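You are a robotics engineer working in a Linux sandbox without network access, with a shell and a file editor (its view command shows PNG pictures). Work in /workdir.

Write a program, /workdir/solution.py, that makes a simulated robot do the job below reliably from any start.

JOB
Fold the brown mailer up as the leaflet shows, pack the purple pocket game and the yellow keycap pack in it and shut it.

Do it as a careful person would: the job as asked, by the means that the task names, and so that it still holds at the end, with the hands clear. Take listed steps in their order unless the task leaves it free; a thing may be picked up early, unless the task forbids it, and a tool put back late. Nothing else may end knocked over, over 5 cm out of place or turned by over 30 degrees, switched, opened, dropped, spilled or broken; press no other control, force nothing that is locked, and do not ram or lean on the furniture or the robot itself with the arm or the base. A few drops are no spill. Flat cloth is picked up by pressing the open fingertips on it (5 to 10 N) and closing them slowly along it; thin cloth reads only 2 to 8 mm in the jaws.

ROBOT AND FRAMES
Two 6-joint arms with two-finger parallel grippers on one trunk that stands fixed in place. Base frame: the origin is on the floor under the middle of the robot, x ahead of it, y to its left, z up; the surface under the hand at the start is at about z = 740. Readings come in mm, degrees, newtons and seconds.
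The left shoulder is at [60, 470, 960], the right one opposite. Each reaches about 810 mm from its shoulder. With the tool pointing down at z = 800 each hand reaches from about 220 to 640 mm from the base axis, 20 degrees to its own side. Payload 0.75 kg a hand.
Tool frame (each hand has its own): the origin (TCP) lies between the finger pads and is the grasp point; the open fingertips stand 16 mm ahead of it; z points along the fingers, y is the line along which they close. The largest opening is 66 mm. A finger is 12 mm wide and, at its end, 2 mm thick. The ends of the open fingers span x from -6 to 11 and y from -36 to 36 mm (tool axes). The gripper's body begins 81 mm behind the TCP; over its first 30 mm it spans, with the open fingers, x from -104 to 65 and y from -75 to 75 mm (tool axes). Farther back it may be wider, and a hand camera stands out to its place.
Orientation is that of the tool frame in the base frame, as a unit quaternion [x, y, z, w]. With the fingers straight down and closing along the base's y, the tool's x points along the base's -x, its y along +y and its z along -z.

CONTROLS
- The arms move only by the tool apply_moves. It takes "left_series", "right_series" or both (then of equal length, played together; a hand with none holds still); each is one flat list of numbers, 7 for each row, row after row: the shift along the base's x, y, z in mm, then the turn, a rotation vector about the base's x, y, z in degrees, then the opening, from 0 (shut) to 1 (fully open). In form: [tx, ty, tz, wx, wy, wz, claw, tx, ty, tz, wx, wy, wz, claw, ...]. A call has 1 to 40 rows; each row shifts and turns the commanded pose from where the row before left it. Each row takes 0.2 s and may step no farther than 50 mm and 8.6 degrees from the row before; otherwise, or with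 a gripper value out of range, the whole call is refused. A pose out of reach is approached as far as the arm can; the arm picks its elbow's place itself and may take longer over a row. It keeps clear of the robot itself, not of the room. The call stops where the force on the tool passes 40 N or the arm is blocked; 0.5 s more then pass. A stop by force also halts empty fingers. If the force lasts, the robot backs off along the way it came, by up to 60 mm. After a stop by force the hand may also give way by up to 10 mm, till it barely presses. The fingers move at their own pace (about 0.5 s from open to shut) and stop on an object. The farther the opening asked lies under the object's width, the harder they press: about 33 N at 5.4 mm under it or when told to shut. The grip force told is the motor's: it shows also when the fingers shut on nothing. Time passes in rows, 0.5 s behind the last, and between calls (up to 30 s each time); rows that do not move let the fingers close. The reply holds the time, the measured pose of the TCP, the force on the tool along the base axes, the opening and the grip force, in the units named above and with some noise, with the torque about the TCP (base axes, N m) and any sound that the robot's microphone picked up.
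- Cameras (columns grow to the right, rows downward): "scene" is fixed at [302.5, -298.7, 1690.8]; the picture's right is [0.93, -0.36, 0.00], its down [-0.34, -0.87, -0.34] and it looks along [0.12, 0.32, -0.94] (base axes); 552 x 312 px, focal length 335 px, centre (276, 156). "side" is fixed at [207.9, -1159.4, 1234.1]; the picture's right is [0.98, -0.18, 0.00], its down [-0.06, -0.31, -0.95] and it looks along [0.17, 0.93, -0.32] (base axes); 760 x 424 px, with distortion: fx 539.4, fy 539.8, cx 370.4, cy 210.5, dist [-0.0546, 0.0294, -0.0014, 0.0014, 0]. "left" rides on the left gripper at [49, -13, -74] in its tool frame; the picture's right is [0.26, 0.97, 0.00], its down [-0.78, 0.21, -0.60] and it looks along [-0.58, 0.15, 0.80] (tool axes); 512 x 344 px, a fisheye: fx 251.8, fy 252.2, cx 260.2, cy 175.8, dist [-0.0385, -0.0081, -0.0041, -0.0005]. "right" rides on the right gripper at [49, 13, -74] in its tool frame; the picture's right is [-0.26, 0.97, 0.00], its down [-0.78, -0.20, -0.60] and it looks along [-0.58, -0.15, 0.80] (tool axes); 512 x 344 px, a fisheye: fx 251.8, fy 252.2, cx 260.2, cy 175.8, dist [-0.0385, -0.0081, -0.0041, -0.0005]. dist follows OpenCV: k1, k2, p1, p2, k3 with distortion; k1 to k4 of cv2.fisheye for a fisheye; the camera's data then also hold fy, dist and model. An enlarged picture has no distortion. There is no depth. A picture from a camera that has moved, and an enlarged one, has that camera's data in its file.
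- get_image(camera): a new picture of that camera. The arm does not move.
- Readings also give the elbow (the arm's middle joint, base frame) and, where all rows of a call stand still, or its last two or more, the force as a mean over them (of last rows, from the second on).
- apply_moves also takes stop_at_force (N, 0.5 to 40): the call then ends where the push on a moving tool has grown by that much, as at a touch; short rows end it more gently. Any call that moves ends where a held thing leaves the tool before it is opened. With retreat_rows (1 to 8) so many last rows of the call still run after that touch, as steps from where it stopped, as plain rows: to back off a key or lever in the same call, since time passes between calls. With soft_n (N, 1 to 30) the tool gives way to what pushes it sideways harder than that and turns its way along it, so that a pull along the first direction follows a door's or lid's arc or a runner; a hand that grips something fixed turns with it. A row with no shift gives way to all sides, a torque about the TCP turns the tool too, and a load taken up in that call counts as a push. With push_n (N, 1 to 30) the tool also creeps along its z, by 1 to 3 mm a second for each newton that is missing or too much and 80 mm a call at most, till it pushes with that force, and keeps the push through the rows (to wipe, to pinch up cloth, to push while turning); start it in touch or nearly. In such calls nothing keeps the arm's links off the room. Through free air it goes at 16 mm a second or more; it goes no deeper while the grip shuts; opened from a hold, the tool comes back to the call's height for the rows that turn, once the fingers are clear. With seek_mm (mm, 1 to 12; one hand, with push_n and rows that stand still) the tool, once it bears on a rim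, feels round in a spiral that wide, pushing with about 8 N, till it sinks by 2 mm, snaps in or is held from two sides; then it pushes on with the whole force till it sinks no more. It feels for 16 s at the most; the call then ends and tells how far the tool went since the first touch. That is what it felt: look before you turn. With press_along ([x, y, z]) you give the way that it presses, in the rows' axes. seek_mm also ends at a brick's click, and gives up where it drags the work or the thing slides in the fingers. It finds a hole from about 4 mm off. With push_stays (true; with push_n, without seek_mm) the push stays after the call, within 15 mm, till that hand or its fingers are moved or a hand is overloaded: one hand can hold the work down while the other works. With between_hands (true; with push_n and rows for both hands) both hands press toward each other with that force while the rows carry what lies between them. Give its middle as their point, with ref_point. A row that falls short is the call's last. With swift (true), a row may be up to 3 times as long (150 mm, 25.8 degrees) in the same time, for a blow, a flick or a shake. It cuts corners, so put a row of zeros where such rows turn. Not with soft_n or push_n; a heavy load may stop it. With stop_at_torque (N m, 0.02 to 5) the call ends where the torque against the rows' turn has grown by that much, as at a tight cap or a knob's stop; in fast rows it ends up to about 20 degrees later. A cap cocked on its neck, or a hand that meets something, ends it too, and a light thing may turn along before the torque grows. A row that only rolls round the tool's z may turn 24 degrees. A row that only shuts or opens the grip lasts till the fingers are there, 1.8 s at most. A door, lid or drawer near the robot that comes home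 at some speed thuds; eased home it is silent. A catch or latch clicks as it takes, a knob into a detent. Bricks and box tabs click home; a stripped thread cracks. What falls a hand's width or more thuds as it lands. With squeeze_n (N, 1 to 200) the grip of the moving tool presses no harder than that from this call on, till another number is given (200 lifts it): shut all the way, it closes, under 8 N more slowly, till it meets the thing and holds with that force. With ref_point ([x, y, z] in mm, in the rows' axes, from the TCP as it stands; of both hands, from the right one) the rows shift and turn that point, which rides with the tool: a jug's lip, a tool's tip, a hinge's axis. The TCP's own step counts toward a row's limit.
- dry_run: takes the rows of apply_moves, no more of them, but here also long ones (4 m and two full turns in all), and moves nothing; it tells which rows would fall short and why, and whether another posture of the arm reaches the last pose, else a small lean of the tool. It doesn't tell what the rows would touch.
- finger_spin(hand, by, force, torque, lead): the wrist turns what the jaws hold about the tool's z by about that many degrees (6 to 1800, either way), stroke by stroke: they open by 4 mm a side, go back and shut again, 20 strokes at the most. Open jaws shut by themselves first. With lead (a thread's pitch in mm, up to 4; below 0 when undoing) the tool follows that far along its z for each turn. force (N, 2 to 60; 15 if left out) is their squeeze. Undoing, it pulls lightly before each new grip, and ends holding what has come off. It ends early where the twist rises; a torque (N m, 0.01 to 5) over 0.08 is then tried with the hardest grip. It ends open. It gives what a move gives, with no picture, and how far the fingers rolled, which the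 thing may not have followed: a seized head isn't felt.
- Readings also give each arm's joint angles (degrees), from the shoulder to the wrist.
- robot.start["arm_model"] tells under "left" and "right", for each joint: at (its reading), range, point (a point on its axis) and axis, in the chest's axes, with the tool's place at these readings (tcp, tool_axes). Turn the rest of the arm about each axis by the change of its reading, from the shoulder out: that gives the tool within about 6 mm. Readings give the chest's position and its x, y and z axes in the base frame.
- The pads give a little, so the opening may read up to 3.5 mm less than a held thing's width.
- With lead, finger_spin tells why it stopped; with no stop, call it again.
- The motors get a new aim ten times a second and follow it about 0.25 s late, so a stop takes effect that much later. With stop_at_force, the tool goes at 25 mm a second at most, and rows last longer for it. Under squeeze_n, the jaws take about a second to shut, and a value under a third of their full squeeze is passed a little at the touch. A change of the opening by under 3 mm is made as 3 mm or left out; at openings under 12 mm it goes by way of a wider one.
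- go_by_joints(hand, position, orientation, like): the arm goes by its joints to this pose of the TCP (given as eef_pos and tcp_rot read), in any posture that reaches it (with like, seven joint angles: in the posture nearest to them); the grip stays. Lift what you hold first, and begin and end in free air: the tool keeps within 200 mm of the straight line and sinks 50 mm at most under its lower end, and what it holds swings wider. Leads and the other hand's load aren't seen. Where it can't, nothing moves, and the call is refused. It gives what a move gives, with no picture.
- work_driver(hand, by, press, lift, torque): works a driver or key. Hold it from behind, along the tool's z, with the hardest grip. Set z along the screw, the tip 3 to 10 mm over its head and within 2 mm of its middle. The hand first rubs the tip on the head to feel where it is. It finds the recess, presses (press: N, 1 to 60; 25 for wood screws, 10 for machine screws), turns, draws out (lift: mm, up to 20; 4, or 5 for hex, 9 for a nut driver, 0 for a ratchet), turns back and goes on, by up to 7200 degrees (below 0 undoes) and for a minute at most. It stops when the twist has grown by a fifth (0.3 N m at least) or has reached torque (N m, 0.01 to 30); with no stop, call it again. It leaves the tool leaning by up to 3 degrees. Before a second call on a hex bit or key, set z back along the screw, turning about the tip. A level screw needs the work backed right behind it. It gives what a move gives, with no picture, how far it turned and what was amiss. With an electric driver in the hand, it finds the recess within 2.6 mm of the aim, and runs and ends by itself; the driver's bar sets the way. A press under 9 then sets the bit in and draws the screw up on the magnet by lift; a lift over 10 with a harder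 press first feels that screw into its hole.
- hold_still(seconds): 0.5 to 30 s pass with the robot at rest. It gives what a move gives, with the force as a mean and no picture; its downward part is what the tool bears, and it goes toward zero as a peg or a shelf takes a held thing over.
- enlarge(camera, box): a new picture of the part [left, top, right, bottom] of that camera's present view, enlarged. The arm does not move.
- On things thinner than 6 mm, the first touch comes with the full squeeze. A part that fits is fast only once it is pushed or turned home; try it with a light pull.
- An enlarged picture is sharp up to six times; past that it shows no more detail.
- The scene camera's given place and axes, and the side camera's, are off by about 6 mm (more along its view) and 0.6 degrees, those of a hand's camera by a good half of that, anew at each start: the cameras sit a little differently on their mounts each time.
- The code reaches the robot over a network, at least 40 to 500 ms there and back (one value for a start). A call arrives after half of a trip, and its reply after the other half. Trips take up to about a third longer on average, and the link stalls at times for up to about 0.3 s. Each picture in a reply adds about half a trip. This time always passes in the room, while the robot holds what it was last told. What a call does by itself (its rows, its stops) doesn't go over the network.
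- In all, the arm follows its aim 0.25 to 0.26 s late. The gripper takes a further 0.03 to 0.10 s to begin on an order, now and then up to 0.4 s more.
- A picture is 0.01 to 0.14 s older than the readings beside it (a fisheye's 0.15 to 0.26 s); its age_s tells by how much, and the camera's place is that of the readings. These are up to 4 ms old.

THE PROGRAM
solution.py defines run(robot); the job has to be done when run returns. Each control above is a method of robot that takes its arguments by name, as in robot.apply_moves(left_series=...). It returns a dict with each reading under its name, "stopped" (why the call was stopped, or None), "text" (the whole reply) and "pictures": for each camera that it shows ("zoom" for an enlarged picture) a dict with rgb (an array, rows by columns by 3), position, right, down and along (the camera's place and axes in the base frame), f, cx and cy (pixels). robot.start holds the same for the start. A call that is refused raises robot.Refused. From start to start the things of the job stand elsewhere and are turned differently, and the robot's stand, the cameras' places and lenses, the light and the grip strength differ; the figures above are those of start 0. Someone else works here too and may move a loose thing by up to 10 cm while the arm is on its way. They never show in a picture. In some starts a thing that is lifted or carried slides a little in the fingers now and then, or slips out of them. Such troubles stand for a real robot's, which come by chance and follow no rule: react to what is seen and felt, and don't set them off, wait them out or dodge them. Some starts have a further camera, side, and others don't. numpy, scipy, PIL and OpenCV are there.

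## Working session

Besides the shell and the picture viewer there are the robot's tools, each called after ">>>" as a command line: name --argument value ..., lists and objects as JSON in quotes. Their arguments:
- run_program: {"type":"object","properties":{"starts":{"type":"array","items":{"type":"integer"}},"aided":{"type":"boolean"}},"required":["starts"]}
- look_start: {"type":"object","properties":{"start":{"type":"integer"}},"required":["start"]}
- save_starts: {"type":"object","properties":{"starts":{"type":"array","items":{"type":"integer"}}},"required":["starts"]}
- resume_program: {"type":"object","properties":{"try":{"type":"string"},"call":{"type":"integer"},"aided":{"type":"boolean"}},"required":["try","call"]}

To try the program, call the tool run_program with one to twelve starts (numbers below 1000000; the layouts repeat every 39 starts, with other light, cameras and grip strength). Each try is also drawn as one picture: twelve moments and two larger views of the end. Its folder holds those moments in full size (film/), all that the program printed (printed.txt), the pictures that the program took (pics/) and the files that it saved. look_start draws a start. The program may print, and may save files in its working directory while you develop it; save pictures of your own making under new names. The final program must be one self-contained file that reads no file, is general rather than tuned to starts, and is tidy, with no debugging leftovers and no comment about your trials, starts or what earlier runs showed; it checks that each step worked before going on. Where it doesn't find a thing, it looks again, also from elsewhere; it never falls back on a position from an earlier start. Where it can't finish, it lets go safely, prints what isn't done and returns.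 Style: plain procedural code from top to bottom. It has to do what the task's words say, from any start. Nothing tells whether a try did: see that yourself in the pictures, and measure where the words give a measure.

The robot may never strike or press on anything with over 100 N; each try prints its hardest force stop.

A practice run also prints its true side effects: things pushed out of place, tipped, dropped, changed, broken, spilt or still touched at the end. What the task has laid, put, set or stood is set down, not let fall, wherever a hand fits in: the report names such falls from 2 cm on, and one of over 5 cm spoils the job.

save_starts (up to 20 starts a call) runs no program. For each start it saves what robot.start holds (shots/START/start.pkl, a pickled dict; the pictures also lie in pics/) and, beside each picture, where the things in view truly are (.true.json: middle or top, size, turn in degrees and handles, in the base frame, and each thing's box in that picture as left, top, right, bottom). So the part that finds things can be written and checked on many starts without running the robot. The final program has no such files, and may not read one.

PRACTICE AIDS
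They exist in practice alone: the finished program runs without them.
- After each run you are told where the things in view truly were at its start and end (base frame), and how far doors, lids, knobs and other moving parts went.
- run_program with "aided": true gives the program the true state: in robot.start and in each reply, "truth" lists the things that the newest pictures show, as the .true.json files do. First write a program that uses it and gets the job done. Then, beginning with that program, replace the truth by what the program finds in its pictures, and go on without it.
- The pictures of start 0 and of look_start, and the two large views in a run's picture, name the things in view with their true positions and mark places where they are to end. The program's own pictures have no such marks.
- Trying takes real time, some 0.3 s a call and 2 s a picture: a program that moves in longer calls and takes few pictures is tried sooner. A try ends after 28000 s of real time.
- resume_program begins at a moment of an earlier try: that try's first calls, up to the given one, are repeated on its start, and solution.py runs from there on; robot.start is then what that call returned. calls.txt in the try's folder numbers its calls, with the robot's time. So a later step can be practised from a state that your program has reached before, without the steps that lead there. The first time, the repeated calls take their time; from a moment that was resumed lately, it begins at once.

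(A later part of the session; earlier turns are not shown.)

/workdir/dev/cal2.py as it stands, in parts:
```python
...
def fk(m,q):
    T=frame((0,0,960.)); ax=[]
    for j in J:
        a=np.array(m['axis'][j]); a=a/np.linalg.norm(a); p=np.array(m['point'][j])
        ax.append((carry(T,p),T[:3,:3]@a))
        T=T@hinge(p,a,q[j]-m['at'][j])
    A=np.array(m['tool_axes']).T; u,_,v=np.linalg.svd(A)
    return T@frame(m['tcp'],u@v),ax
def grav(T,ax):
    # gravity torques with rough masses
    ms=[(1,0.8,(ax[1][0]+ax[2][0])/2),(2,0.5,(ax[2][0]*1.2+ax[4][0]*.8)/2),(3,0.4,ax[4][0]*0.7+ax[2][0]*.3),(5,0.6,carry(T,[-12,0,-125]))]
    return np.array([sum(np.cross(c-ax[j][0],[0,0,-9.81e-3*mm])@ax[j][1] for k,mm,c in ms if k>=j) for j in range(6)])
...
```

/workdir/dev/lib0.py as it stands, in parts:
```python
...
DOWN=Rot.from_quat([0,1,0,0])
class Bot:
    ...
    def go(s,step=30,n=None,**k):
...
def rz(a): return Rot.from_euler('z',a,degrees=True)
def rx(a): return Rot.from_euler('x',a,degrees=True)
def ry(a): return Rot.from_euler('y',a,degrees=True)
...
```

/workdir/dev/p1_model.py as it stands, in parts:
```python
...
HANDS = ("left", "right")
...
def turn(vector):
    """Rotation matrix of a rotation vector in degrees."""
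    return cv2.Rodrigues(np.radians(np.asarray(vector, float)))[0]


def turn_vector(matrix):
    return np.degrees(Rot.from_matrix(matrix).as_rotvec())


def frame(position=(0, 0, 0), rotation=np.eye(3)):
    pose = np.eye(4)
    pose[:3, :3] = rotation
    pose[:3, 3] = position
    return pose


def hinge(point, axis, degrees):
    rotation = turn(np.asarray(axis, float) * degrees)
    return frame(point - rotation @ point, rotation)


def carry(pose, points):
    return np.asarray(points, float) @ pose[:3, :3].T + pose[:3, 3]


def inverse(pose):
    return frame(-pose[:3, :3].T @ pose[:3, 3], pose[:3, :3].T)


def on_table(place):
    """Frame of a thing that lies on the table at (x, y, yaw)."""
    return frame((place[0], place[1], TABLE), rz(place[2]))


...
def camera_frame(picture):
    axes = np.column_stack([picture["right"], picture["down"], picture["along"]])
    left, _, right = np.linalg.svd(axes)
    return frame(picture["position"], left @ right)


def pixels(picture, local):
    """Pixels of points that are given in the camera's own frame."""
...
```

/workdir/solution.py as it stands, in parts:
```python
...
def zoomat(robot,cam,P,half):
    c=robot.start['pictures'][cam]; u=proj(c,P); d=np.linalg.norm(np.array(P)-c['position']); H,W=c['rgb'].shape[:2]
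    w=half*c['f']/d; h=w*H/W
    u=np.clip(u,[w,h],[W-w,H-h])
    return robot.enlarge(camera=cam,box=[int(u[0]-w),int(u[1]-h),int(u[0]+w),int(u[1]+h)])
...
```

```bash
cd /workdir
cat > dev/cal3.py <<'E'
import sys,pickle
src=open('/workdir/dev/cal2.py').read().split('for d in sys.argv')[0]; exec(src)
def ik(m,T,q):
    q=np.array(q,float)
    for _ in range(20):
        F,ax=fk(m,q); e=np.r_[T[:3,3]-F[:3,3],np.radians(turn_vector(T[:3,:3]@F[:3,:3].T))]
        Jm=np.array([np.r_[np.cross(a,F[:3,3]-p),a] for p,a in ax]).T
        q[J]+=np.degrees(np.linalg.solve(Jm,e))
    return q
np.set_printoptions(suppress=True,linewidth=200)
for d in sys.argv[1:]:
    am,res=pickle.load(open(d+'/cal.pkl','rb'))
    for h in HANDS:
        prev=None; X=[]
        for _,l,camr,camt,f,cmd in [r for r in res if r[0]==h]:
            q=np.array(l[h+'_joint angles']); tool=frame(l[h+'_eef_pos'],Rot.from_quat(l[h+'_tcp_rot']).as_matrix())
            q=ik(am[h],tool,q)
            qc=ik(am[h],frame(cmd[0],cmd[1].as_matrix()),q)
            if prev is not None:
                X.append(np.r_[(qc-prev)[J],(q-qc)[J]])
                if d==sys.argv[1] and h=='left': print((qc-prev)[J].round(0),(q-qc)[J].round(2))
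            prev=qc
        X=np.array(X); o=[]
        for j in range(6):
            k=np.abs(X[:,j])>2; A=np.c_[np.sign(X[k,j]),np.ones(k.sum())]; c=np.linalg.lstsq(A,X[k,6+j],rcond=None)[0]
            o.append('%.2f %+.2f (%.2f)'%(*c,np.std(X[k,6+j]-A@c)))
        print(d,h,o)
E
python3 dev/cal3.py runs/007_start20 runs/007_start37
```

```text
[  4.  13. -24.   0.  11.   4.] [ 0.01 -1.57  2.48 -0.22 -1.2  -0.02]
[-8.  6. -6. -0. -0. -8.] [ 0.18 -2.09  3.08 -0.02 -1.31  0.36]
[  4. -20.  44.   0. -25.   4.] [-0.26  0.53  1.11 -0.09 -0.24 -0.27]
[ -5.  -6.  12.  14. -17. -14.] [ 0.18  0.37  1.08 -0.41 -0.5   0.82]
[ -5.  -3.  10.  29. -11. -30.] [ 0.02  0.48  0.93  0.7  -0.17 -0.27]
[ -7.   3.  10.  48.   6. -52.] [ 0.14 -1.69  1.    0.65 -0.21  0.22]
[ 14.   9. -23. -21. -10.  34.] [-0.13 -1.09  1.39  1.24 -0.41 -0.9 ]
[  7.   9. -25. -46.  12.  50.] [-0.12 -1.1   1.72 -0.01 -1.04 -0.16]
[ -9.   7. -17. -10.  47.   4.] [ 0.15 -1.73  2.24 -0.01 -0.9  -0.05]
[   143. -42368.  86148.  13750. -41702. -16701.] [  -147.79  42386.31 -86185.47 -13741.57  41727.97  16703.27]
[  -127.  42348. -86114. -13787.  41668.  16731.] [ 2.21 -0.46  3.88 -4.98 -1.7   5.32]
[ -4.  -8.  17.   5. -28.   1.] [  2.93  -0.22   3.03 -12.28  -0.81  13.91]
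[ -3.  15. -31.   9.  54. -18.] [ 2.18 -3.82  5.71 -2.54 -3.85  2.7 ]
[ -0.  -2.   1.   8. -12.  37.] [ 2.43 -1.71  2.48 -4.5  -0.    4.18]
[ 0. -0.  0. -0. -0. 40.] [ 2.4  -0.19 -0.41 -3.77  3.62  3.04]
[  -0.    0.   -0.   -0.    0. -120.] [ 1.14 -2.24  6.2  -0.47 -5.5   1.43]
[  1.   3.  -6.  -0.   3. -39.] [-0.17 -4.15  6.65  2.6  -5.07 -1.04]
[ -8. -12.  28.  34. -35. -33.] [-0.21 -0.6   4.13  7.86 -1.59 -7.38]
[ -8.  22. -41.  -6.  42.  26.] [-0.16 -4.89  9.52  3.5  -6.18 -3.47]
[ 11. -17.  16. -29.  -4.  82.] [ 1.73 -2.04  5.9  -2.54 -4.47  2.42]
[-0.  2.  3.  0. -5. -0.] [ 1.88 -4.    5.6  -2.74 -3.99  2.9 ]
[ 0. -2. -3. -0.  5.  0.] [ 1.87 -2.09  5.78 -2.68 -4.1   2.95]
runs/007_start20 left ['-12.60 -11.83 (33.80)', '-3028.62 +3026.36 (9517.66)', '-4788.94 -4784.69 (18642.12)', '-859.27 -859.74 (3435.02)', '-2087.14 +2084.44 (9082.09)', '-927.28 +928.29 (3612.92)']
runs/007_start20 right ['0.02 +0.40 (0.71)', '-36.50 -36.33 (175.23)', '-79.30 +81.38 (342.53)', '-13.35 -13.88 (46.59)', '-41.40 -42.51 (158.91)', '-18.18 -16.74 (75.48)']
runs/007_start37 left ['-0.03 +0.17 (0.26)', '-1.08 -0.08 (0.35)', '-0.35 +0.78 (0.51)', '0.24 -0.31 (1.04)', '-0.25 -0.24 (0.63)', '0.21 +0.23 (0.76)']
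runs/007_start37 right ['-15134.88 -15130.44 (42808.08)', '-51.63 -59.50 (242.82)', '-102.36 +117.13 (441.37)', '-17376.05 +17367.83 (50804.94)', '-7827.50 +7800.20 (33168.93)', '-12788.47 +12797.39 (55632.09)']
```

```bash
cd /workdir; cat > dev/e4.py <<'E'
def run(robot):
    b=Bot(robot); out={'start':robot.start,'d':[]}
    rng=np.random.default_rng(int(robot.start['left_eef_pos'][0]))
    X={h:np.array([310,s*150,830,0,0,0.]) for h,s in(('left',1),('right',-1))}
    lo=np.array([230,110,790,0,-20,-60]); hi=np.array([400,260,900,45,25,60])
    for i in range(90):
        T={}
        for h,s in(('left',1),('right',-1)):
            x=X[h].copy(); x[1]*=s
            if i>0:
                sc=[1,0.3,0.1,0.04,0.04,0.1][i%6]
                x=np.clip(x+rng.normal(size=6)*sc*(hi-lo)*0.4,lo,hi)
            x[1]*=s; X[h]=x
            T[h]=(x[:3].copy(),rx(-s*x[3])*ry(x[4])*rz(x[5])*DOWN,0)
        b.go(step=[30,10,5][i%3],**T)
        b.last.pop('truth',None)
        out['d'].append((b.last,dict(b.cmd)))
        if 'short' in b.last['text'] or 'reach' in b.last['text']: print(i,b.last['text'][-300:])
    pickle.dump(out,open('out.pkl','wb'))
E
cat dev/lib0.py dev/e4.py > solution.py
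```

```text
(no output)
```

>>> run_program --starts '[20,10]' --aided true

```text
start 20: the program ran to its end; ended at 106 s after 90 calls; force stops 0; side effects: none; picture: runs/008_start20/film.png
truly, at the start (base frame, mm): brown mailer middle [316.0, -14.0, 741.0], turned -88.0 degrees; purple pocket game middle [437.0, 232.0, 748.0], turned 35.0 degrees; brown mailer inside top [320.0, -14.0, 743.0], turned -88.0 degrees; yellow keycap pack middle [402.0, -379.0, 748.0], turned -41.0 degrees; brown mailer left outer wall middle [313.0, 98.0, 741.0], turned to -0.0 degrees (shut 90.0, open 0.0); brown mailer left wall top middle [312.0, 130.0, 741.0], turned to 0.0 degrees (shut 90.0, open 0.0); brown mailer left inner wall middle [311.0, 161.0, 741.0], turned to 0.0 degrees (shut 90.0, open 0.0); brown mailer left back ear middle [392.0, 91.0, 741.0], turned to 0.0 degrees (shut 90.0, open 0.0); brown mailer right inner wall middle [321.0, -189.0, 741.0], turned to 0.0 degrees (shut 90.0, open 0.0); brown mailer left front ear middle [233.0, 86.0, 741.0], turned to -0.0 degrees (shut 90.0, open 0.0); brown mailer right wall top middle [320.0, -158.0, 741.0], turned to 0.0 degrees (shut 90.0, open 0.0); brown mailer right back ear middle [399.0, -115.0, 741.0], turned to 0.0 degrees (shut 90.0, open 0.0); brown mailer back wall middle [397.0, -12.0, 741.0], turned to -0.0 degrees (shut 90.0, open 0.0); brown mailer left lid wing middle [474.0, 83.0, 741.0], turned to 0.0 degrees (shut 90.0, open 0.0); brown mailer right outer wall middle [319.0, -126.0, 741.0], turned to -0.0 degrees (shut 90.0, open 0.0); brown mailer right lid wing middle [480.0, -102.0, 741.0], turned to 0.0 degrees (shut 90.0, open 0.0)
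truly, at the end (base frame, mm): brown mailer middle [316.0, -14.0, 741.0], turned -88.0 degrees; purple pocket game middle [437.0, 232.0, 748.0], turned 35.0 degrees; brown mailer inside top [320.0, -14.0, 743.0], turned -88.0 degrees; yellow keycap pack middle [402.0, -379.0, 748.0], turned -41.0 degrees; brown mailer right wall top middle [320.0, -158.0, 741.0], turned to 0.0 degrees (shut 90.0, open 0.0); brown mailer right outer wall middle [319.0, -126.0, 741.0], turned to -0.0 degrees (shut 90.0, open 0.0); brown mailer right inner wall middle [321.0, -189.0, 741.0], turned to 0.0 degrees (shut 90.0, open 0.0); brown mailer left front ear middle [233.0, 86.0, 741.0], turned to -0.0 degrees (shut 90.0, open 0.0); brown mailer left wall top middle [312.0, 130.0, 741.0], turned to 0.0 degrees (shut 90.0, open 0.0); brown mailer left outer wall middle [313.0, 98.0, 741.0], turned to -0.0 degrees (shut 90.0, open 0.0); brown mailer right front ear middle [239.0, -119.0, 741.0], turned to -0.0 degrees (shut 90.0, open 0.0); brown mailer right back ear middle [399.0, -115.0, 741.0], turned to 0.0 degrees (shut 90.0, open 0.0); brown mailer left inner wall middle [311.0, 161.0, 741.0], turned to 0.0 degrees (shut 90.0, open 0.0); brown mailer front wall middle [235.0, -17.0, 741.0], turned to 0.0 degrees (shut 90.0, open 0.0); brown mailer left back ear middle [392.0, 91.0, 741.0], turned to 0.0 degrees (shut 90.0, open 0.0); brown mailer back wall middle [397.0, -12.0, 741.0], turned to -0.0 degrees (shut 90.0, open 0.0)
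truly, parts that move: brown mailer left outer wall turns from 90 (shut) to 0 (open) degrees: -0 at the start, -0 to -0 on the way, -0 at the end; brown mailer left wall top turns from 90 (shut) to 0 (open) degrees: 0 at the start, 0 to 0 on the way, 0 at the end; brown mailer left inner wall turns from 90 (shut) to 0 (open) degrees: 0 at the start, 0 to 0 on the way, 0 at the end; brown mailer left back ear turns from 90 (shut) to 0 (open) degrees: 0 at the start, 0 to 0 on the way, 0 at the end; brown mailer right inner wall turns from 90 (shut) to 0 (open) degrees: 0 at the start, 0 to 0 on the way, 0 at the end; brown mailer left front ear turns from 90 (shut) to 0 (open) degrees: -0 at the start, -0 to -0 on the way, -0 at the end; brown mailer right wall top turns from 90 (shut) to 0 (open) degrees: 0 at the start, 0 to 0 on the way, 0 at the end; brown mailer right back ear turns from 90 (shut) to 0 (open) degrees: 0 at the start, 0 to 0 on the way, 0 at the end

start 10: the program ran to its end; ended at 117 s after 90 calls; force stops 0; side effects: none; picture: runs/008_start10/film.png
truly, at the start (base frame, mm): brown mailer middle [303.0, 54.0, 741.0], turned -83.0 degrees; purple pocket game middle [376.0, 297.0, 748.0], turned -150.0 degrees; brown mailer inside top [307.0, 55.0, 743.0], turned -83.0 degrees; yellow keycap pack middle [312.0, -266.0, 748.0], turned 179.0 degrees; brown mailer right wall top middle [320.0, -89.0, 741.0], turned to 0.0 degrees (shut 90.0, open 0.0); brown mailer right outer wall middle [316.0, -57.0, 741.0], turned to -0.0 degrees (shut 90.0, open 0.0); brown mailer right front ear middle [236.0, -57.0, 741.0], turned to -0.0 degrees (shut 90.0, open 0.0); brown mailer right inner wall middle [323.0, -120.0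, 741.0], turned to 0.0 degrees (shut 90.0, open 0.0); brown mailer right back ear middle [394.0, -38.0, 741.0], turned to 0.0 degrees (shut 90.0, open 0.0); brown mailer front wall middle [223.0, 45.0, 741.0], turned to 0.0 degrees (shut 90.0, open 0.0); brown mailer left inner wall middle [282.0, 228.0, 741.0], turned to 0.0 degrees (shut 90.0, open 0.0); brown mailer left back ear middle [370.0, 166.0, 741.0], turned to 0.0 degrees (shut 90.0, open 0.0); brown mailer left wall top middle [286.0, 197.0, 741.0], turned to 0.0 degrees (shut 90.0, open 0.0); brown mailer left outer wall middle [289.0, 166.0, 741.0], turned to -0.0 degrees (shut 90.0, open 0.0); brown mailer back wall middle [383.0, 64.0, 741.0], turned to -0.0 degrees (shut 90.0, open 0.0); brown mailer left lid wing middle [452.0, 165.0, 741.0], turned to 0.0 degrees (shut 90.0, open 0.0)
truly, at the end (base frame, mm): brown mailer middle [303.0, 54.0, 741.0], turned -83.0 degrees; purple pocket game middle [376.0, 297.0, 748.0], turned -150.0 degrees; brown mailer inside top [307.0, 55.0, 743.0], turned -83.0 degrees; yellow keycap pack middle [312.0, -266.0, 748.0], turned 179.0 degrees; brown mailer right inner wall middle [323.0, -120.0, 741.0], turned to 0.0 degrees (shut 90.0, open 0.0); brown mailer left back ear middle [370.0, 166.0, 741.0], turned to 0.0 degrees (shut 90.0, open 0.0); brown mailer back wall middle [383.0, 64.0, 741.0], turned to -0.0 degrees (shut 90.0, open 0.0); brown mailer right wall top middle [320.0, -89.0, 741.0], turned to 0.0 degrees (shut 90.0, open 0.0); brown mailer left lid wing middle [452.0, 165.0, 741.0], turned to 0.0 degrees (shut 90.0, open 0.0); brown mailer lid middle [462.0, 73.0, 741.0], turned to -0.0 degrees (shut 90.0, open 0.0); brown mailer right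 outer wall middle [316.0, -57.0, 741.0], turned to -0.0 degrees (shut 90.0, open 0.0); brown mailer left outer wall middle [289.0, 166.0, 741.0], turned to -0.0 degrees (shut 90.0, open 0.0); brown mailer left wall top middle [286.0, 197.0, 741.0], turned to 0.0 degrees (shut 90.0, open 0.0); brown mailer right front ear middle [236.0, -57.0, 741.0], turned to -0.0 degrees (shut 90.0, open 0.0); brown mailer right back ear middle [394.0, -38.0, 741.0], turned to 0.0 degrees (shut 90.0, open 0.0); brown mailer left inner wall middle [282.0, 228.0, 741.0], turned to 0.0 degrees (shut 90.0, open 0.0)
truly, parts that move: brown mailer right wall top turns from 90 (shut) to 0 (open) degrees: 0 at the start, 0 to 0 on the way, 0 at the end; brown mailer right outer wall turns from 90 (shut) to 0 (open) degrees: -0 at the start, -0 to -0 on the way, -0 at the end; brown mailer right front ear turns from 90 (shut) to 0 (open) degrees: -0 at the start, -0 to -0 on the way, -0 at the end; brown mailer right inner wall turns from 90 (shut) to 0 (open) degrees: 0 at the start, 0 to 0 on the way, 0 at the end; brown mailer right back ear turns from 90 (shut) to 0 (open) degrees: 0 at the start, 0 to 0 on the way, 0 at the end; brown mailer front wall turns from 90 (shut) to 0 (open) degrees: 0 at the start, 0 to 0 on the way, 0 at the end; brown mailer left inner wall turns from 90 (shut) to 0 (open) degrees: 0 at the start, 0 to 0 on the way, 0 at the end; brown mailer left back ear turns from 90 (shut) to 0 (open) degrees: 0 at the start, 0 to 0 on the way, 0 at the end
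```

```bash
cd /workdir; cat > dev/cal4.py <<'E'
import sys,pickle
src=open('/workdir/dev/cal3.py').read().split('for d in sys.argv[1:]:\n    am,res')[0]; exec(src)
def plot(xs,ys,xl,yl,w=270,h=200):
    im=np.full((h,w,3),255,np.uint8); cv2.line(im,(w//2,0),(w//2,h),(200,200,200)); cv2.line(im,(0,h//2),(w,h//2),(200,200,200)); cv2.rectangle(im,(0,0),(w-1,h-1),(0,0,0))
    for x,y in zip(xs,ys): cv2.circle(im,(int(np.clip(x/xl,-1,1)*(w/2-2)+w/2),int(h/2-np.clip(y/yl,-1,1)*(h/2-2))),2,(200,0,0),-1)
    return im
R=[]; DATA={}
for d in sys.argv[1:]:
    o=pickle.load(open(d+'/out.pkl','rb')); am=o['start']['arm_model']
    for h in HANDS:
        Q=[];C=[];G=[]
        for l,cmd in o['d']:
            q=np.array(l[h+'_joint angles']); tool=frame(l[h+'_eef_pos'],Rot.from_quat(l[h+'_tcp_rot']).as_matrix())
            q=ik(am[h],tool,q); qc=ik(am[h],frame(cmd[h][0],cmd[h][1].as_matrix()),q)
            Q.append(q[J]);C.append(qc[J]);G.append(grav(*fk(am[h],q)))
        Q,C,G=map(np.array,(Q,C,G)); DATA[d,h]=(Q,C,G)
        R.append(np.hstack([plot(C[1:,j]-Q[:-1,j],Q[1:,j]-C[1:,j],6,2) for j in range(6)]))
cv2.imwrite('/workdir/dev/m.png',np.vstack(R)); pickle.dump(DATA,open('/workdir/dev/fr.pkl','wb'))
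E
python3 dev/cal4.py runs/008_start20 runs/008_start10
```

```text
(no output)
```

View /workdir/dev/m.png

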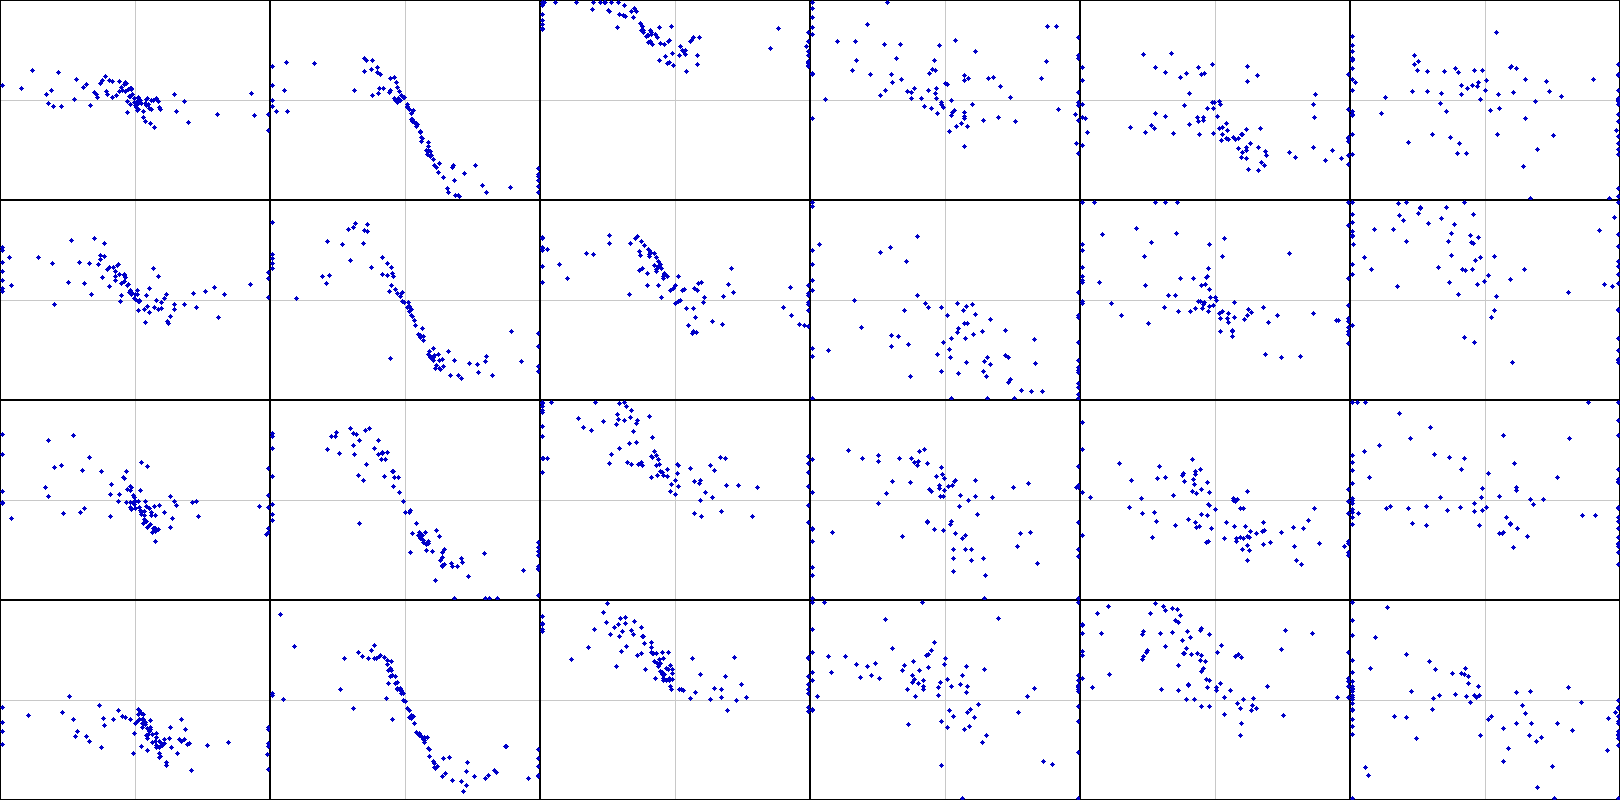

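```bash
cd /workdir; cat > dev/cal5.py <<'E'
import sys,pickle
src=open('/workdir/dev/cal4.py').read().split('R=[]; DATA')[0]; exec(src)
DATA=pickle.load(open('/workdir/dev/fr.pkl','rb')); R=[]
for (d,h),(Q,C,G) in DATA.items():
    o=pickle.load(open(d+'/out.pkl','rb'))
    E=np.array([np.r_[np.array(l[h+'_eef_pos'])-cmd[h][0],turn_vector((Rot.from_quat(l[h+'_tcp_rot'])*cmd[h][1].inv()).as_matrix())] for l,cmd in o['d']])
    R.append(np.hstack([plot(np.arange(90)-45,E[:,j],45,12 if j<3 else 2) for j in range(6)]))
cv2.imwrite('/workdir/dev/m.png',np.vstack(R))
E
python3 dev/cal5.py
```

```text
(no output)
```

View /workdir/dev/m.png

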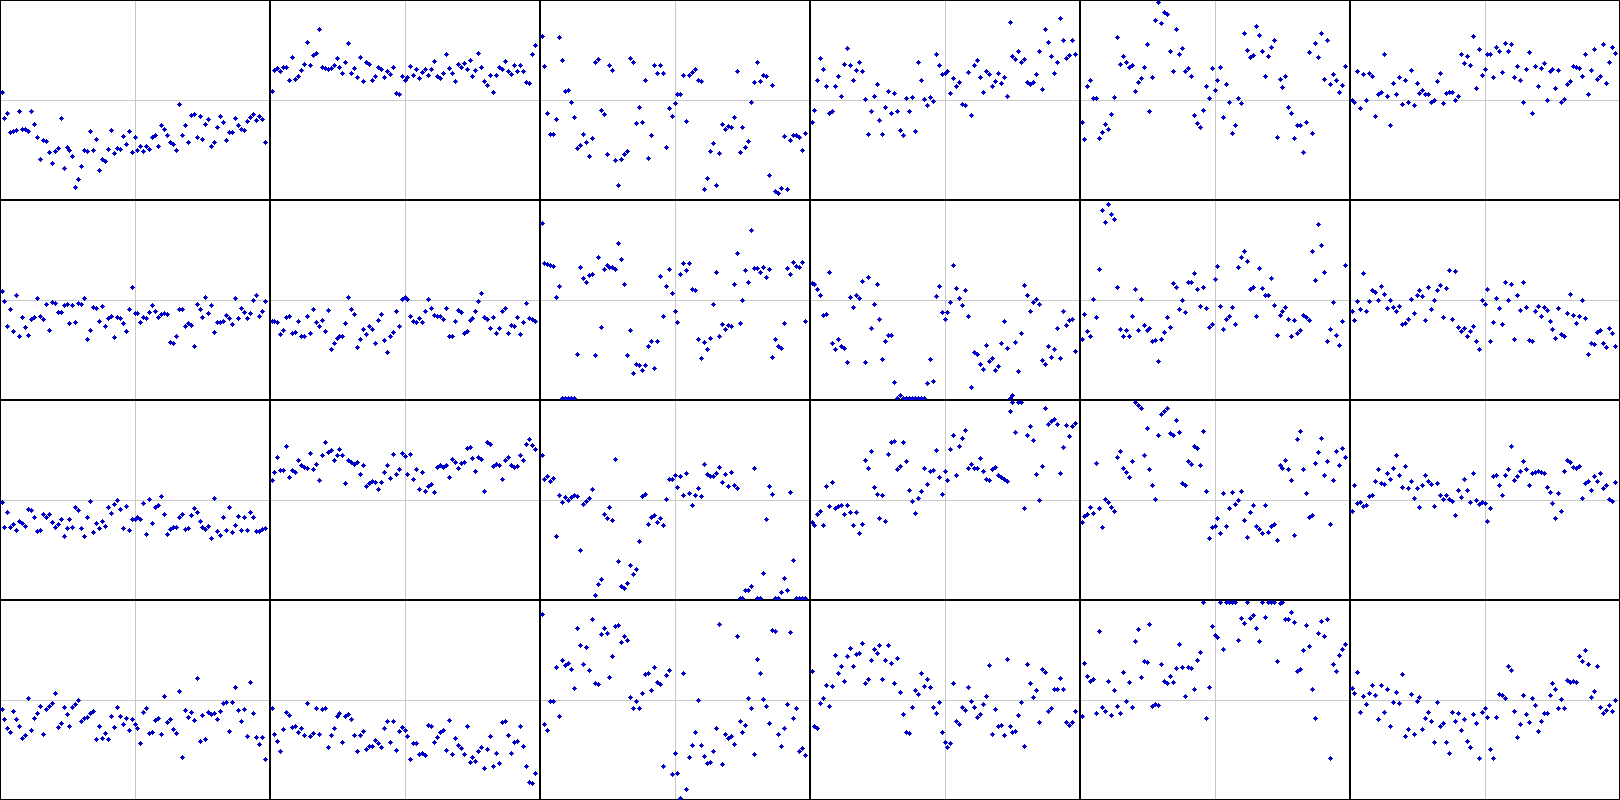

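```bash
cd /workdir; cat > dev/cal5.py <<'E'
import sys,pickle
src=open('/workdir/dev/cal4.py').read().split('R=[]; DATA')[0]; exec(src)
DATA=pickle.load(open('/workdir/dev/fr.pkl','rb')); R=[]
for (d,h),(Q,C,G) in DATA.items():
    o=pickle.load(open(d+'/out.pkl','rb')); am=o['start']['arm_model'][h]
    Tq=[]
    for l,cmd in o['d']:
        F,ax=fk(am,l[h+'_joint angles']); Jm=np.array([np.r_[np.cross(a,F[:3,3]-p)/1000,a] for p,a in ax])
        Tq.append(Jm@np.r_[l[h+'_force'],l[h+'_wrist_torque']])
    Tq=np.array(Tq); row=[]; s=''
    for j in range(6):
        A=np.c_[Tq[:,j],G[:,j],np.ones(90)]; y=Q[:,j]-C[:,j]; c=np.linalg.lstsq(A,y,rcond=1e-4)[0]
        s+=' | %.2f %.2f %.2f (%.2f) tq%.2f'%(*c,np.std(y-A@c),np.percentile(np.abs(Tq[:,j]),75))
        row.append(plot(np.arange(90)-45,y-A@c,45,2,h=150))
    print(h,s); R.append(np.hstack(row))
print(G.mean(0),G.std(0))
cv2.imwrite('/workdir/dev/m.png',np.vstack(R))
E
python3 dev/cal5.py
```

```text
left  | 0.13 0.00 0.02 (0.24) tq0.70 | 0.43 -0.18 0.33 (0.78) tq0.77 | 0.26 0.05 1.35 (0.28) tq1.93 | -0.46 3.27 0.79 (0.68) tq0.32 | -0.17 -0.09 -0.48 (0.59) tq1.22 | -0.85 -27.36 0.55 (0.63) tq0.04
right  | 0.18 0.00 0.27 (0.39) tq0.50 | 0.42 0.26 -1.63 (0.90) tq0.65 | 0.19 0.98 -2.13 (0.28) tq2.36 | -0.91 -1.99 -1.46 (2.31) tq0.17 | -0.19 0.19 0.24 (0.89) tq1.28 | 1.55 67.82 0.30 (2.18) tq0.05
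left  | 0.08 0.00 -0.03 (0.45) tq0.67 | -0.21 0.24 -1.48 (0.97) tq0.63 | 0.23 0.15 0.45 (0.44) tq2.29 | -0.80 -17.81 -2.51 (2.15) tq0.24 | -0.21 2.58 -0.24 (0.49) tq1.51 | -10.04 84.12 -0.27 (2.40) tq0.03
right  | 0.07 0.00 -0.67 (0.31) tq0.79 | 0.58 0.42 -2.78 (0.68) tq1.16 | 0.25 -0.07 0.96 (0.34) tq1.95 | -0.44 3.40 0.88 (1.62) tq0.39 | -0.11 -1.27 0.66 (0.62) tq1.20 | -1.00 37.44 -1.71 (1.57) tq0.04
[ 0.          5.20460683  2.247801   -0.13767822 -0.07624079  0.03346706] [0.         0.77599288 0.4459251  0.08560322 0.13750084 0.01565575]
```

View /workdir/dev/m.png

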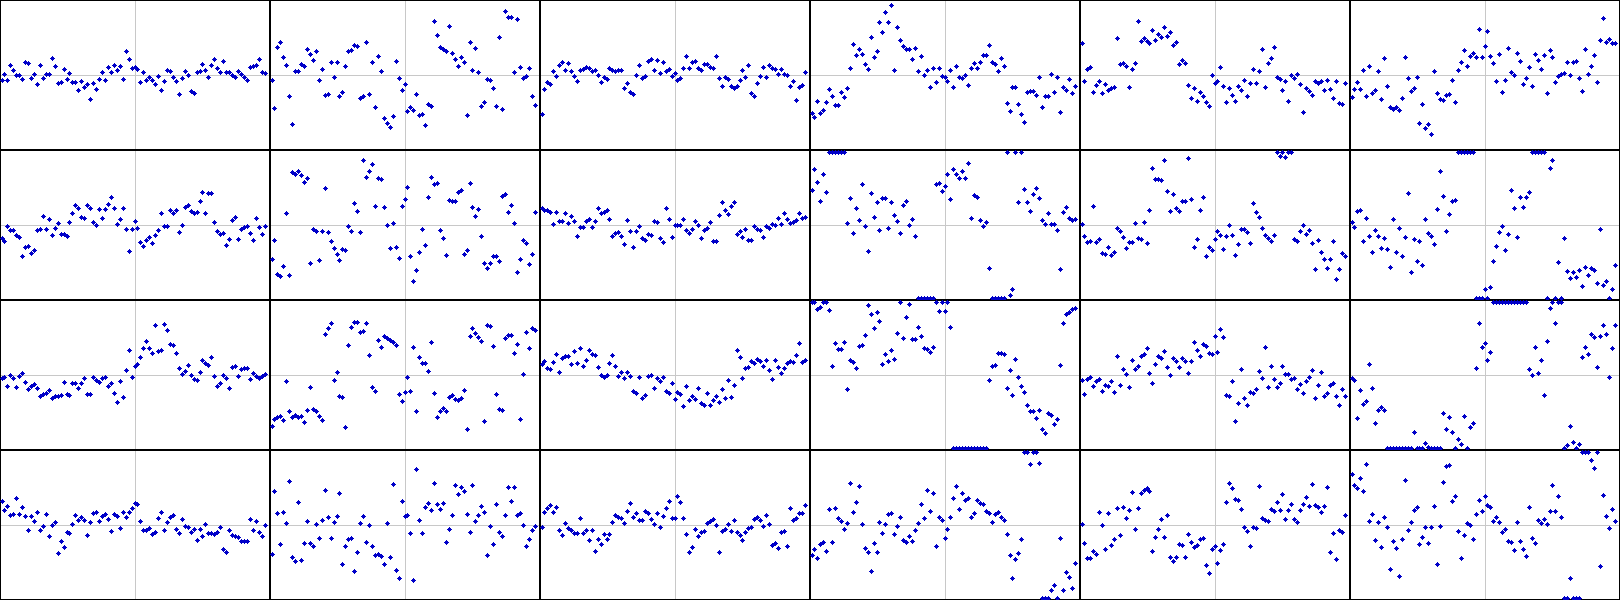

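```bash
cd /workdir; cat > dev/cal6.py <<'E'
import pickle,numpy as np
from scipy.optimize import minimize
DATA=pickle.load(open('/workdir/dev/fr.pkl','rb'))
def sim(Q,C,f,creep):
    e=0;err=[]
    for i in range(1,len(Q)):
        dc=C[i]-C[i-1]; dq=Q[i]-Q[i-1]
        ep=np.clip(e+dc,-f,f)*(1-creep); dqp=e+dc-ep
        err.append(dq-dqp)
        en=np.clip(e+dc-dq,-f,f)
        e=ep if abs(e+dc)>f+0.15 else 0.5*(ep+en)
    return np.array(err)
for (d,h),(Q,C,G) in DATA.items():
    s=''
    for j in range(6):
        best=min((np.mean(np.abs(sim(Q[:,j],C[:,j],f,c))),f,c) for f in np.arange(0,1.8,.05) for c in (0,.1,.2))
        s+=' | f %.2f c %.1f err %.2f (raw %.2f)'%(best[1],best[2],best[0],np.mean(np.abs(np.diff(Q[:,j]-C[:,j]))))
    print(h[0],s)
E
python3 dev/cal6.py
```

```text
l  | f 0.20 c 0.1 err 0.11 (raw 0.24) | f 1.05 c 0.1 err 0.13 (raw 0.62) | f 0.60 c 0.2 err 0.19 (raw 0.43) | f 0.25 c 0.2 err 0.27 (raw 0.34) | f 0.35 c 0.2 err 0.25 (raw 0.39) | f 0.25 c 0.0 err 0.32 (raw 0.42)
r  | f 0.30 c 0.2 err 0.14 (raw 0.27) | f 1.05 c 0.1 err 0.18 (raw 0.56) | f 0.65 c 0.2 err 0.19 (raw 0.42) | f 0.45 c 0.2 err 0.92 (raw 1.07) | f 0.40 c 0.2 err 0.35 (raw 0.48) | f 0.40 c 0.0 err 0.97 (raw 1.18)
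l  | f 0.25 c 0.2 err 0.14 (raw 0.22) | f 1.05 c 0.1 err 0.20 (raw 0.53) | f 0.65 c 0.2 err 0.22 (raw 0.41) | f 0.30 c 0.2 err 0.49 (raw 0.55) | f 0.35 c 0.1 err 0.30 (raw 0.38) | f 0.20 c 0.0 err 0.55 (raw 0.66)
r  | f 0.20 c 0.1 err 0.14 (raw 0.23) | f 1.00 c 0.1 err 0.16 (raw 0.68) | f 0.55 c 0.2 err 0.19 (raw 0.47) | f 0.25 c 0.2 err 0.69 (raw 0.75) | f 0.40 c 0.2 err 0.29 (raw 0.44) | f 0.35 c 0.2 err 0.69 (raw 0.85)
```

```bash
cd /workdir
cat > dev/p3_arm.py <<'E'


# ---------------------------------------------------------------- the arms
# A hand's pose is that of its fingertips; "true" joint angles are the readings plus their offsets.

JOINTS = [0, 1, 3, 4, 5, 6]
FRICTION = np.array([0.22, 1.0, 0.55, 0.27, 0.33, 0.28])    # degrees by which a joint trails its aim
TIP = frame((0, 0, 16))
DOWN = np.diag([-1.0, 1.0, -1.0])
WIDEST = 66.0


def new_state(robot):
    start = robot.start
    state = {"robot": robot, "reply": start, "start": start, "chain": {}, "slack": {}, "offset": {},
             "mount": {}, "opening": {}, "folds": {}}
    chest = frame(start["chest position"], np.array(start["chest axes"]).T)
    for hand in HANDS:
        model = start["arm_model"][hand]
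        axes = np.array(model["axis"])[JOINTS]
        left, _, right = np.linalg.svd(np.array(model["tool_axes"]).T)
        state["chain"][hand] = {
            "at": np.array(model["at"])[JOINTS], "range": np.array(model["range"])[JOINTS],
            "points": carry(chest, np.array(model["point"])[JOINTS]),
            "axes": axes / np.linalg.norm(axes, axis=1, keepdims=True) @ chest[:3, :3].T,
            "tip": chest @ frame(model["tcp"], left @ right) @ TIP}
        state["slack"][hand] = np.zeros(6)
        state["offset"][hand] = np.zeros(6)
        state["mount"][hand] = np.zeros(6)
        state["opening"][hand] = WIDEST
    return state


def forward(chain, angles):
    """Pose of the fingertips, and its change per radian of each joint."""
    pose, points, axes = np.eye(4), [], []
    for point, axis, angle in zip(chain["points"], chain["axes"], angles - chain["at"]):
        points.append(pose[:3, :3] @ point + pose[:3, 3])
        axes.append(pose[:3, :3] @ axis)
        pose = pose @ hinge(point, axis, angle)
    pose = pose @ chain["tip"]
    axes = np.array(axes)
    return pose, np.vstack([np.cross(axes, pose[:3, 3] - np.array(points)).T, axes.T])


def solve_joints(chain, goal, angles):
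    """Joint angles for a pose; out of reach the hand leans rather than fall short."""
    weights = np.array([1, 1, 1, 60, 60, 60.0])
    low, high = chain["range"][:, 0] + 4, chain["range"][:, 1] - 4
    low[2] = 26
    angles = np.clip(angles, low, high)
    for _ in range(25):
        pose, jacobian = forward(chain, angles)
        miss = weights * np.r_[goal[:3, 3] - pose[:3, 3], cv2.Rodrigues(goal[:3, :3] @ pose[:3, :3].T)[0][:, 0]]
        slope = jacobian * weights[:, None]
        for _ in range(2):
            step = np.degrees(np.linalg.solve(slope.T @ slope + 4.0 * np.eye(6), slope.T @ miss))
            slope[:, ((angles <= low) & (step < 0)) | ((angles >= high) & (step > 0))] = 0
        angles = np.clip(angles + step * min(1, 15 / (np.abs(step).max() + 1e-9)), low, high)
        if np.abs(step).max() < 0.01:
            break
    return angles


def read_joints(state, hand):
    return np.array(state["reply"][hand + "_joint angles"], float)[JOINTS]


def hand_pose(state, hand):
    """Where the fingertips truly are."""
    return forward(state["chain"][hand], read_joints(state, hand) + state["offset"][hand])[0]


def between(start, goal, count):
    spin = turn_vector(goal[:3, :3] @ start[:3, :3].T)
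    return [frame(start[:3, 3] + (goal[:3, 3] - start[:3, 3]) * k / count, turn(spin * k / count) @ start[:3, :3])
            for k in range(1, count + 1)]


def rows_needed(start, goal, step):
    spin = np.linalg.norm(turn_vector(goal[:3, :3] @ start[:3, :3].T))
    return int(max(1, np.ceil(np.linalg.norm(goal[:3, 3] - start[:3, 3]) / step), np.ceil(spin / min(6, step / 2 + 1))))


def plan_aims(state, hand, poses):
    """Joint aims for a row of poses; each leads its joint by the friction that it has to overcome."""
    chain, offset = state["chain"][hand], state["offset"][hand]
    angles = read_joints(state, hand)
    lead = np.clip(state["slack"][hand], -FRICTION, FRICTION)
    aims = [angles + state["slack"][hand]]
    for pose in poses:
        wanted = solve_joints(chain, pose, angles + offset) - offset
        lead = np.clip(lead + 6 * (wanted - angles), -FRICTION, FRICTION)
        angles = wanted
        aims.append(wanted + lead)
    return aims


def follow(state, paths, pressing=(), **options):
    """Plays rows of (pose, opening) for one hand or both; a hand in pressing ends against something."""
    count = max(len(path) for path in paths.values())
    paths = {hand: list(path) + [path[-1]] * (count - len(path)) for hand, path in paths.items()}
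    aims = {hand: plan_aims(state, hand, [pose for pose, _ in path]) for hand, path in paths.items()}
    tools = {hand: [forward(state["chain"][hand], aim)[0] @ inverse(TIP) for aim in aims[hand]] for hand in paths}
    rows = {hand: [] for hand in paths}
    for k in range(count):
        steps = {hand: np.r_[tool[k + 1][:3, 3] - tool[k][:3, 3],
                             turn_vector(tool[k + 1][:3, :3] @ tool[k][:3, :3].T)] for hand, tool in tools.items()}
        parts = int(max(max(np.linalg.norm(s[:3]) / 48, np.linalg.norm(s[3:]) / 8.3) for s in steps.values())) + 1
        for hand, step in steps.items():
            rows[hand] += [[*(step / parts), np.clip(paths[hand][k][1] / WIDEST, 0, 1)]] * parts
    for first in range(0, len(rows[hand]), 40):
        series = {hand + "_series": np.ravel(rows[hand][first:first + 40]).tolist() for hand in rows}
        state["reply"] = state["robot"].apply_moves(**series, **options)
        if state["reply"]["stopped"]:
            break
    for hand in paths:
        slack = aims[hand][-1] - read_joints(state, hand)
        if state["reply"]["stopped"]:
            slack = np.zeros(6)
        elif hand not in pressing:
            moved = np.abs(read_joints(state, hand) + state["slack"][hand] - aims[hand][0]) > 1.0
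            wanted = solve_joints(state["chain"][hand], paths[hand][-1][0], aims[hand][-1]) - state["offset"][hand]
            slack = np.clip(np.where(moved, (aims[hand][-1] - wanted + slack) / 2, slack), -FRICTION, FRICTION)
        state["slack"][hand] = slack
        state["opening"][hand] = paths[hand][-1][1]
    return not state["reply"]["stopped"]


def route(state, hand, stops, step):
    """Rows from where the hand is through stops of (pose, opening), step mm apart."""
    pose, path = hand_pose(state, hand), []
    for goal, opening in stops:
        path += [(row, opening) for row in between(pose, goal, rows_needed(pose, goal, step))]
        pose = goal
    return path


def move(state, step=30, pressing=(), **stops):
    return follow(state, {hand: route(state, hand, way, step) for hand, way in stops.items()}, pressing)
E
cat > dev/dbg.py <<'E'


import pickle
OUT={}
def tdict(r):
    t=r['truth']; t=t if isinstance(t,list) else t['things']
    return {x['name'].replace('brown mailer ',''):x for x in t}
SHORT={'front wall':'F','back wall':'B','lid':'L','tuck flap':'T'}
for _h in('left','right'):
    for _n,_s in(('front ear','fe'),('back ear','be'),('outer wall','o'),('wall top','t'),('inner wall','i'),('lid wing','w')): SHORT[_h+' '+_n]=_h[0]+_s
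def angs(r):
    if 'truth' not in r: return ''
    T=tdict(r); m=T.get('brown mailer',{})
    return '[%d] %s %s t%s '%(len(T),np.array(m.get('centre',[0])).astype(int),m.get('yaw',-90)+90,m.get('tilt'))+' '.join('%s:%d'%(s,T[n]['now']) for n,s in SHORT.items() if n in T and abs(T[n]['now'])>0.6)
def trueplace(r):
    T=tdict(r); m=T['brown mailer']
    return np.array([*m['centre'][:2],m['yaw']+90.])
def rep(st,tag):
    Mi=inverse(on_table(st['place']))
    print(tag.ljust(8),*[h[0].upper()+str(carry(Mi,hand_pose(st,h)[:3,3]).round().astype(int))+'f'+str(np.round(st['reply'][h+'_force']).astype(int)) for h in HANDS],angs(st['reply']),'STOP '+st['reply']['stopped'][:60] if st['reply']['stopped'] else '')
def snap(st,tag,cam='scene',at=(0,0,30),half=220):
    if cam in HANDS:
        OUT[tag]=st['robot'].get_image(camera=cam)['pictures'][cam]; return
    c=st['start']['pictures'][cam]; loc=carry(inverse(camera_frame(c))@on_table(st['place']),at); u=pixels(c,loc); H,W=c['rgb'].shape[:2]
    w=half*c['f']/np.linalg.norm(loc); h=w*H/W; u=np.clip(u,[w,h],[W-w,H-h])
    OUT[tag]=st['robot'].enlarge(camera=cam,box=[int(u[0]-w),int(u[1]-h),int(u[0]+w),int(u[1]+h)])['pictures']['zoom']
def dump(): pickle.dump(OUT,open('out.pkl','wb'))
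def setup20(robot):
    st=new_state(robot); st['place']=np.array([316,-14.1,1.7])
    st['offset']={'left':np.array([-.2,.8,-1.1,-.2,2,-2.3]),'right':np.array([-1.3,.3,-.4,3.3,1.2,.3])}
    return st
def P(st,u,v,z,R=np.eye(3)): return on_table(st['place'])@frame((u,v,z),R@DOWN)
def wait(st,s): st['reply']=st['robot'].hold_still(seconds=s)
E
cat > dev/e5.py <<'E'
def run(robot):
    st=setup20(robot); p=lambda *a: P(st,*a)
    try:
        move(st,left=[(p(0,420,260),0)],right=[(p(0,-420,260),0)]); robot.get_image(camera='scene')
        RL=rx(-15); RR=rx(40)
        move(st,left=[(p(0,50,40,RL),0)],right=[(p(0,-225,40,RR),0)]); rep(st,'above')
        move(st,5,left=[(p(0,50,6,RL),0)],right=[(p(0,-225,4,RR),0)]); rep(st,'near')
        for z in(0,-5,-10):
            move(st,3,pressing=HANDS,left=[(p(0,50,z,RL),0)]); rep(st,'press%d'%z); print(st['slack']['left'].round(2))
        move(st,3,pressing=HANDS,right=[(p(0,-222,-2,RR),0)]); rep(st,'down')
        move(st,2,pressing=HANDS,right=[(p(0,-210,-2,RR),0),(p(0,-197,-2,RR),0)]); rep(st,'in')
        def arc(a0,a1,r0,r1,n): return [(p(0,-83-r*np.cos(np.radians(a)),r*np.sin(np.radians(a)),RR),0) for a,r in zip(np.linspace(a0,a1,n+1)[1:],np.linspace(r0,r1,n+1)[1:])]
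        follow(st,{'right':arc(0,5,114,113,5)},HANDS); rep(st,'5')
        follow(st,{'right':arc(5,15,113,112,5)},HANDS); rep(st,'15')
        follow(st,{'right':arc(15,25,112,100,6)},HANDS); rep(st,'25')
        follow(st,{'right':arc(25,45,100,50,8)}); rep(st,'45')
        follow(st,{'right':arc(45,10,50,70,6)}); rep(st,'back')
        follow(st,{'right':arc(10,90,70,45,12)}); rep(st,'90')
        snap(st,'c')
        move(st,8,right=[(p(0,-160,20,RR),0)]); rep(st,'back')
        wait(st,5); rep(st,'5s')
        wait(st,20); rep(st,'25s')
        snap(st,'d')
    finally: dump()
E
cat > dev/mk.sh <<'E'
#!/bin/bash
cd /workdir; cat dev/p[0-9]_*.py dev/dbg.py "$@" > solution.py; python3 -m py_compile solution.py
E
chmod +x dev/mk.sh; dev/mk.sh dev/e5.py
```

```text
(no output)
```

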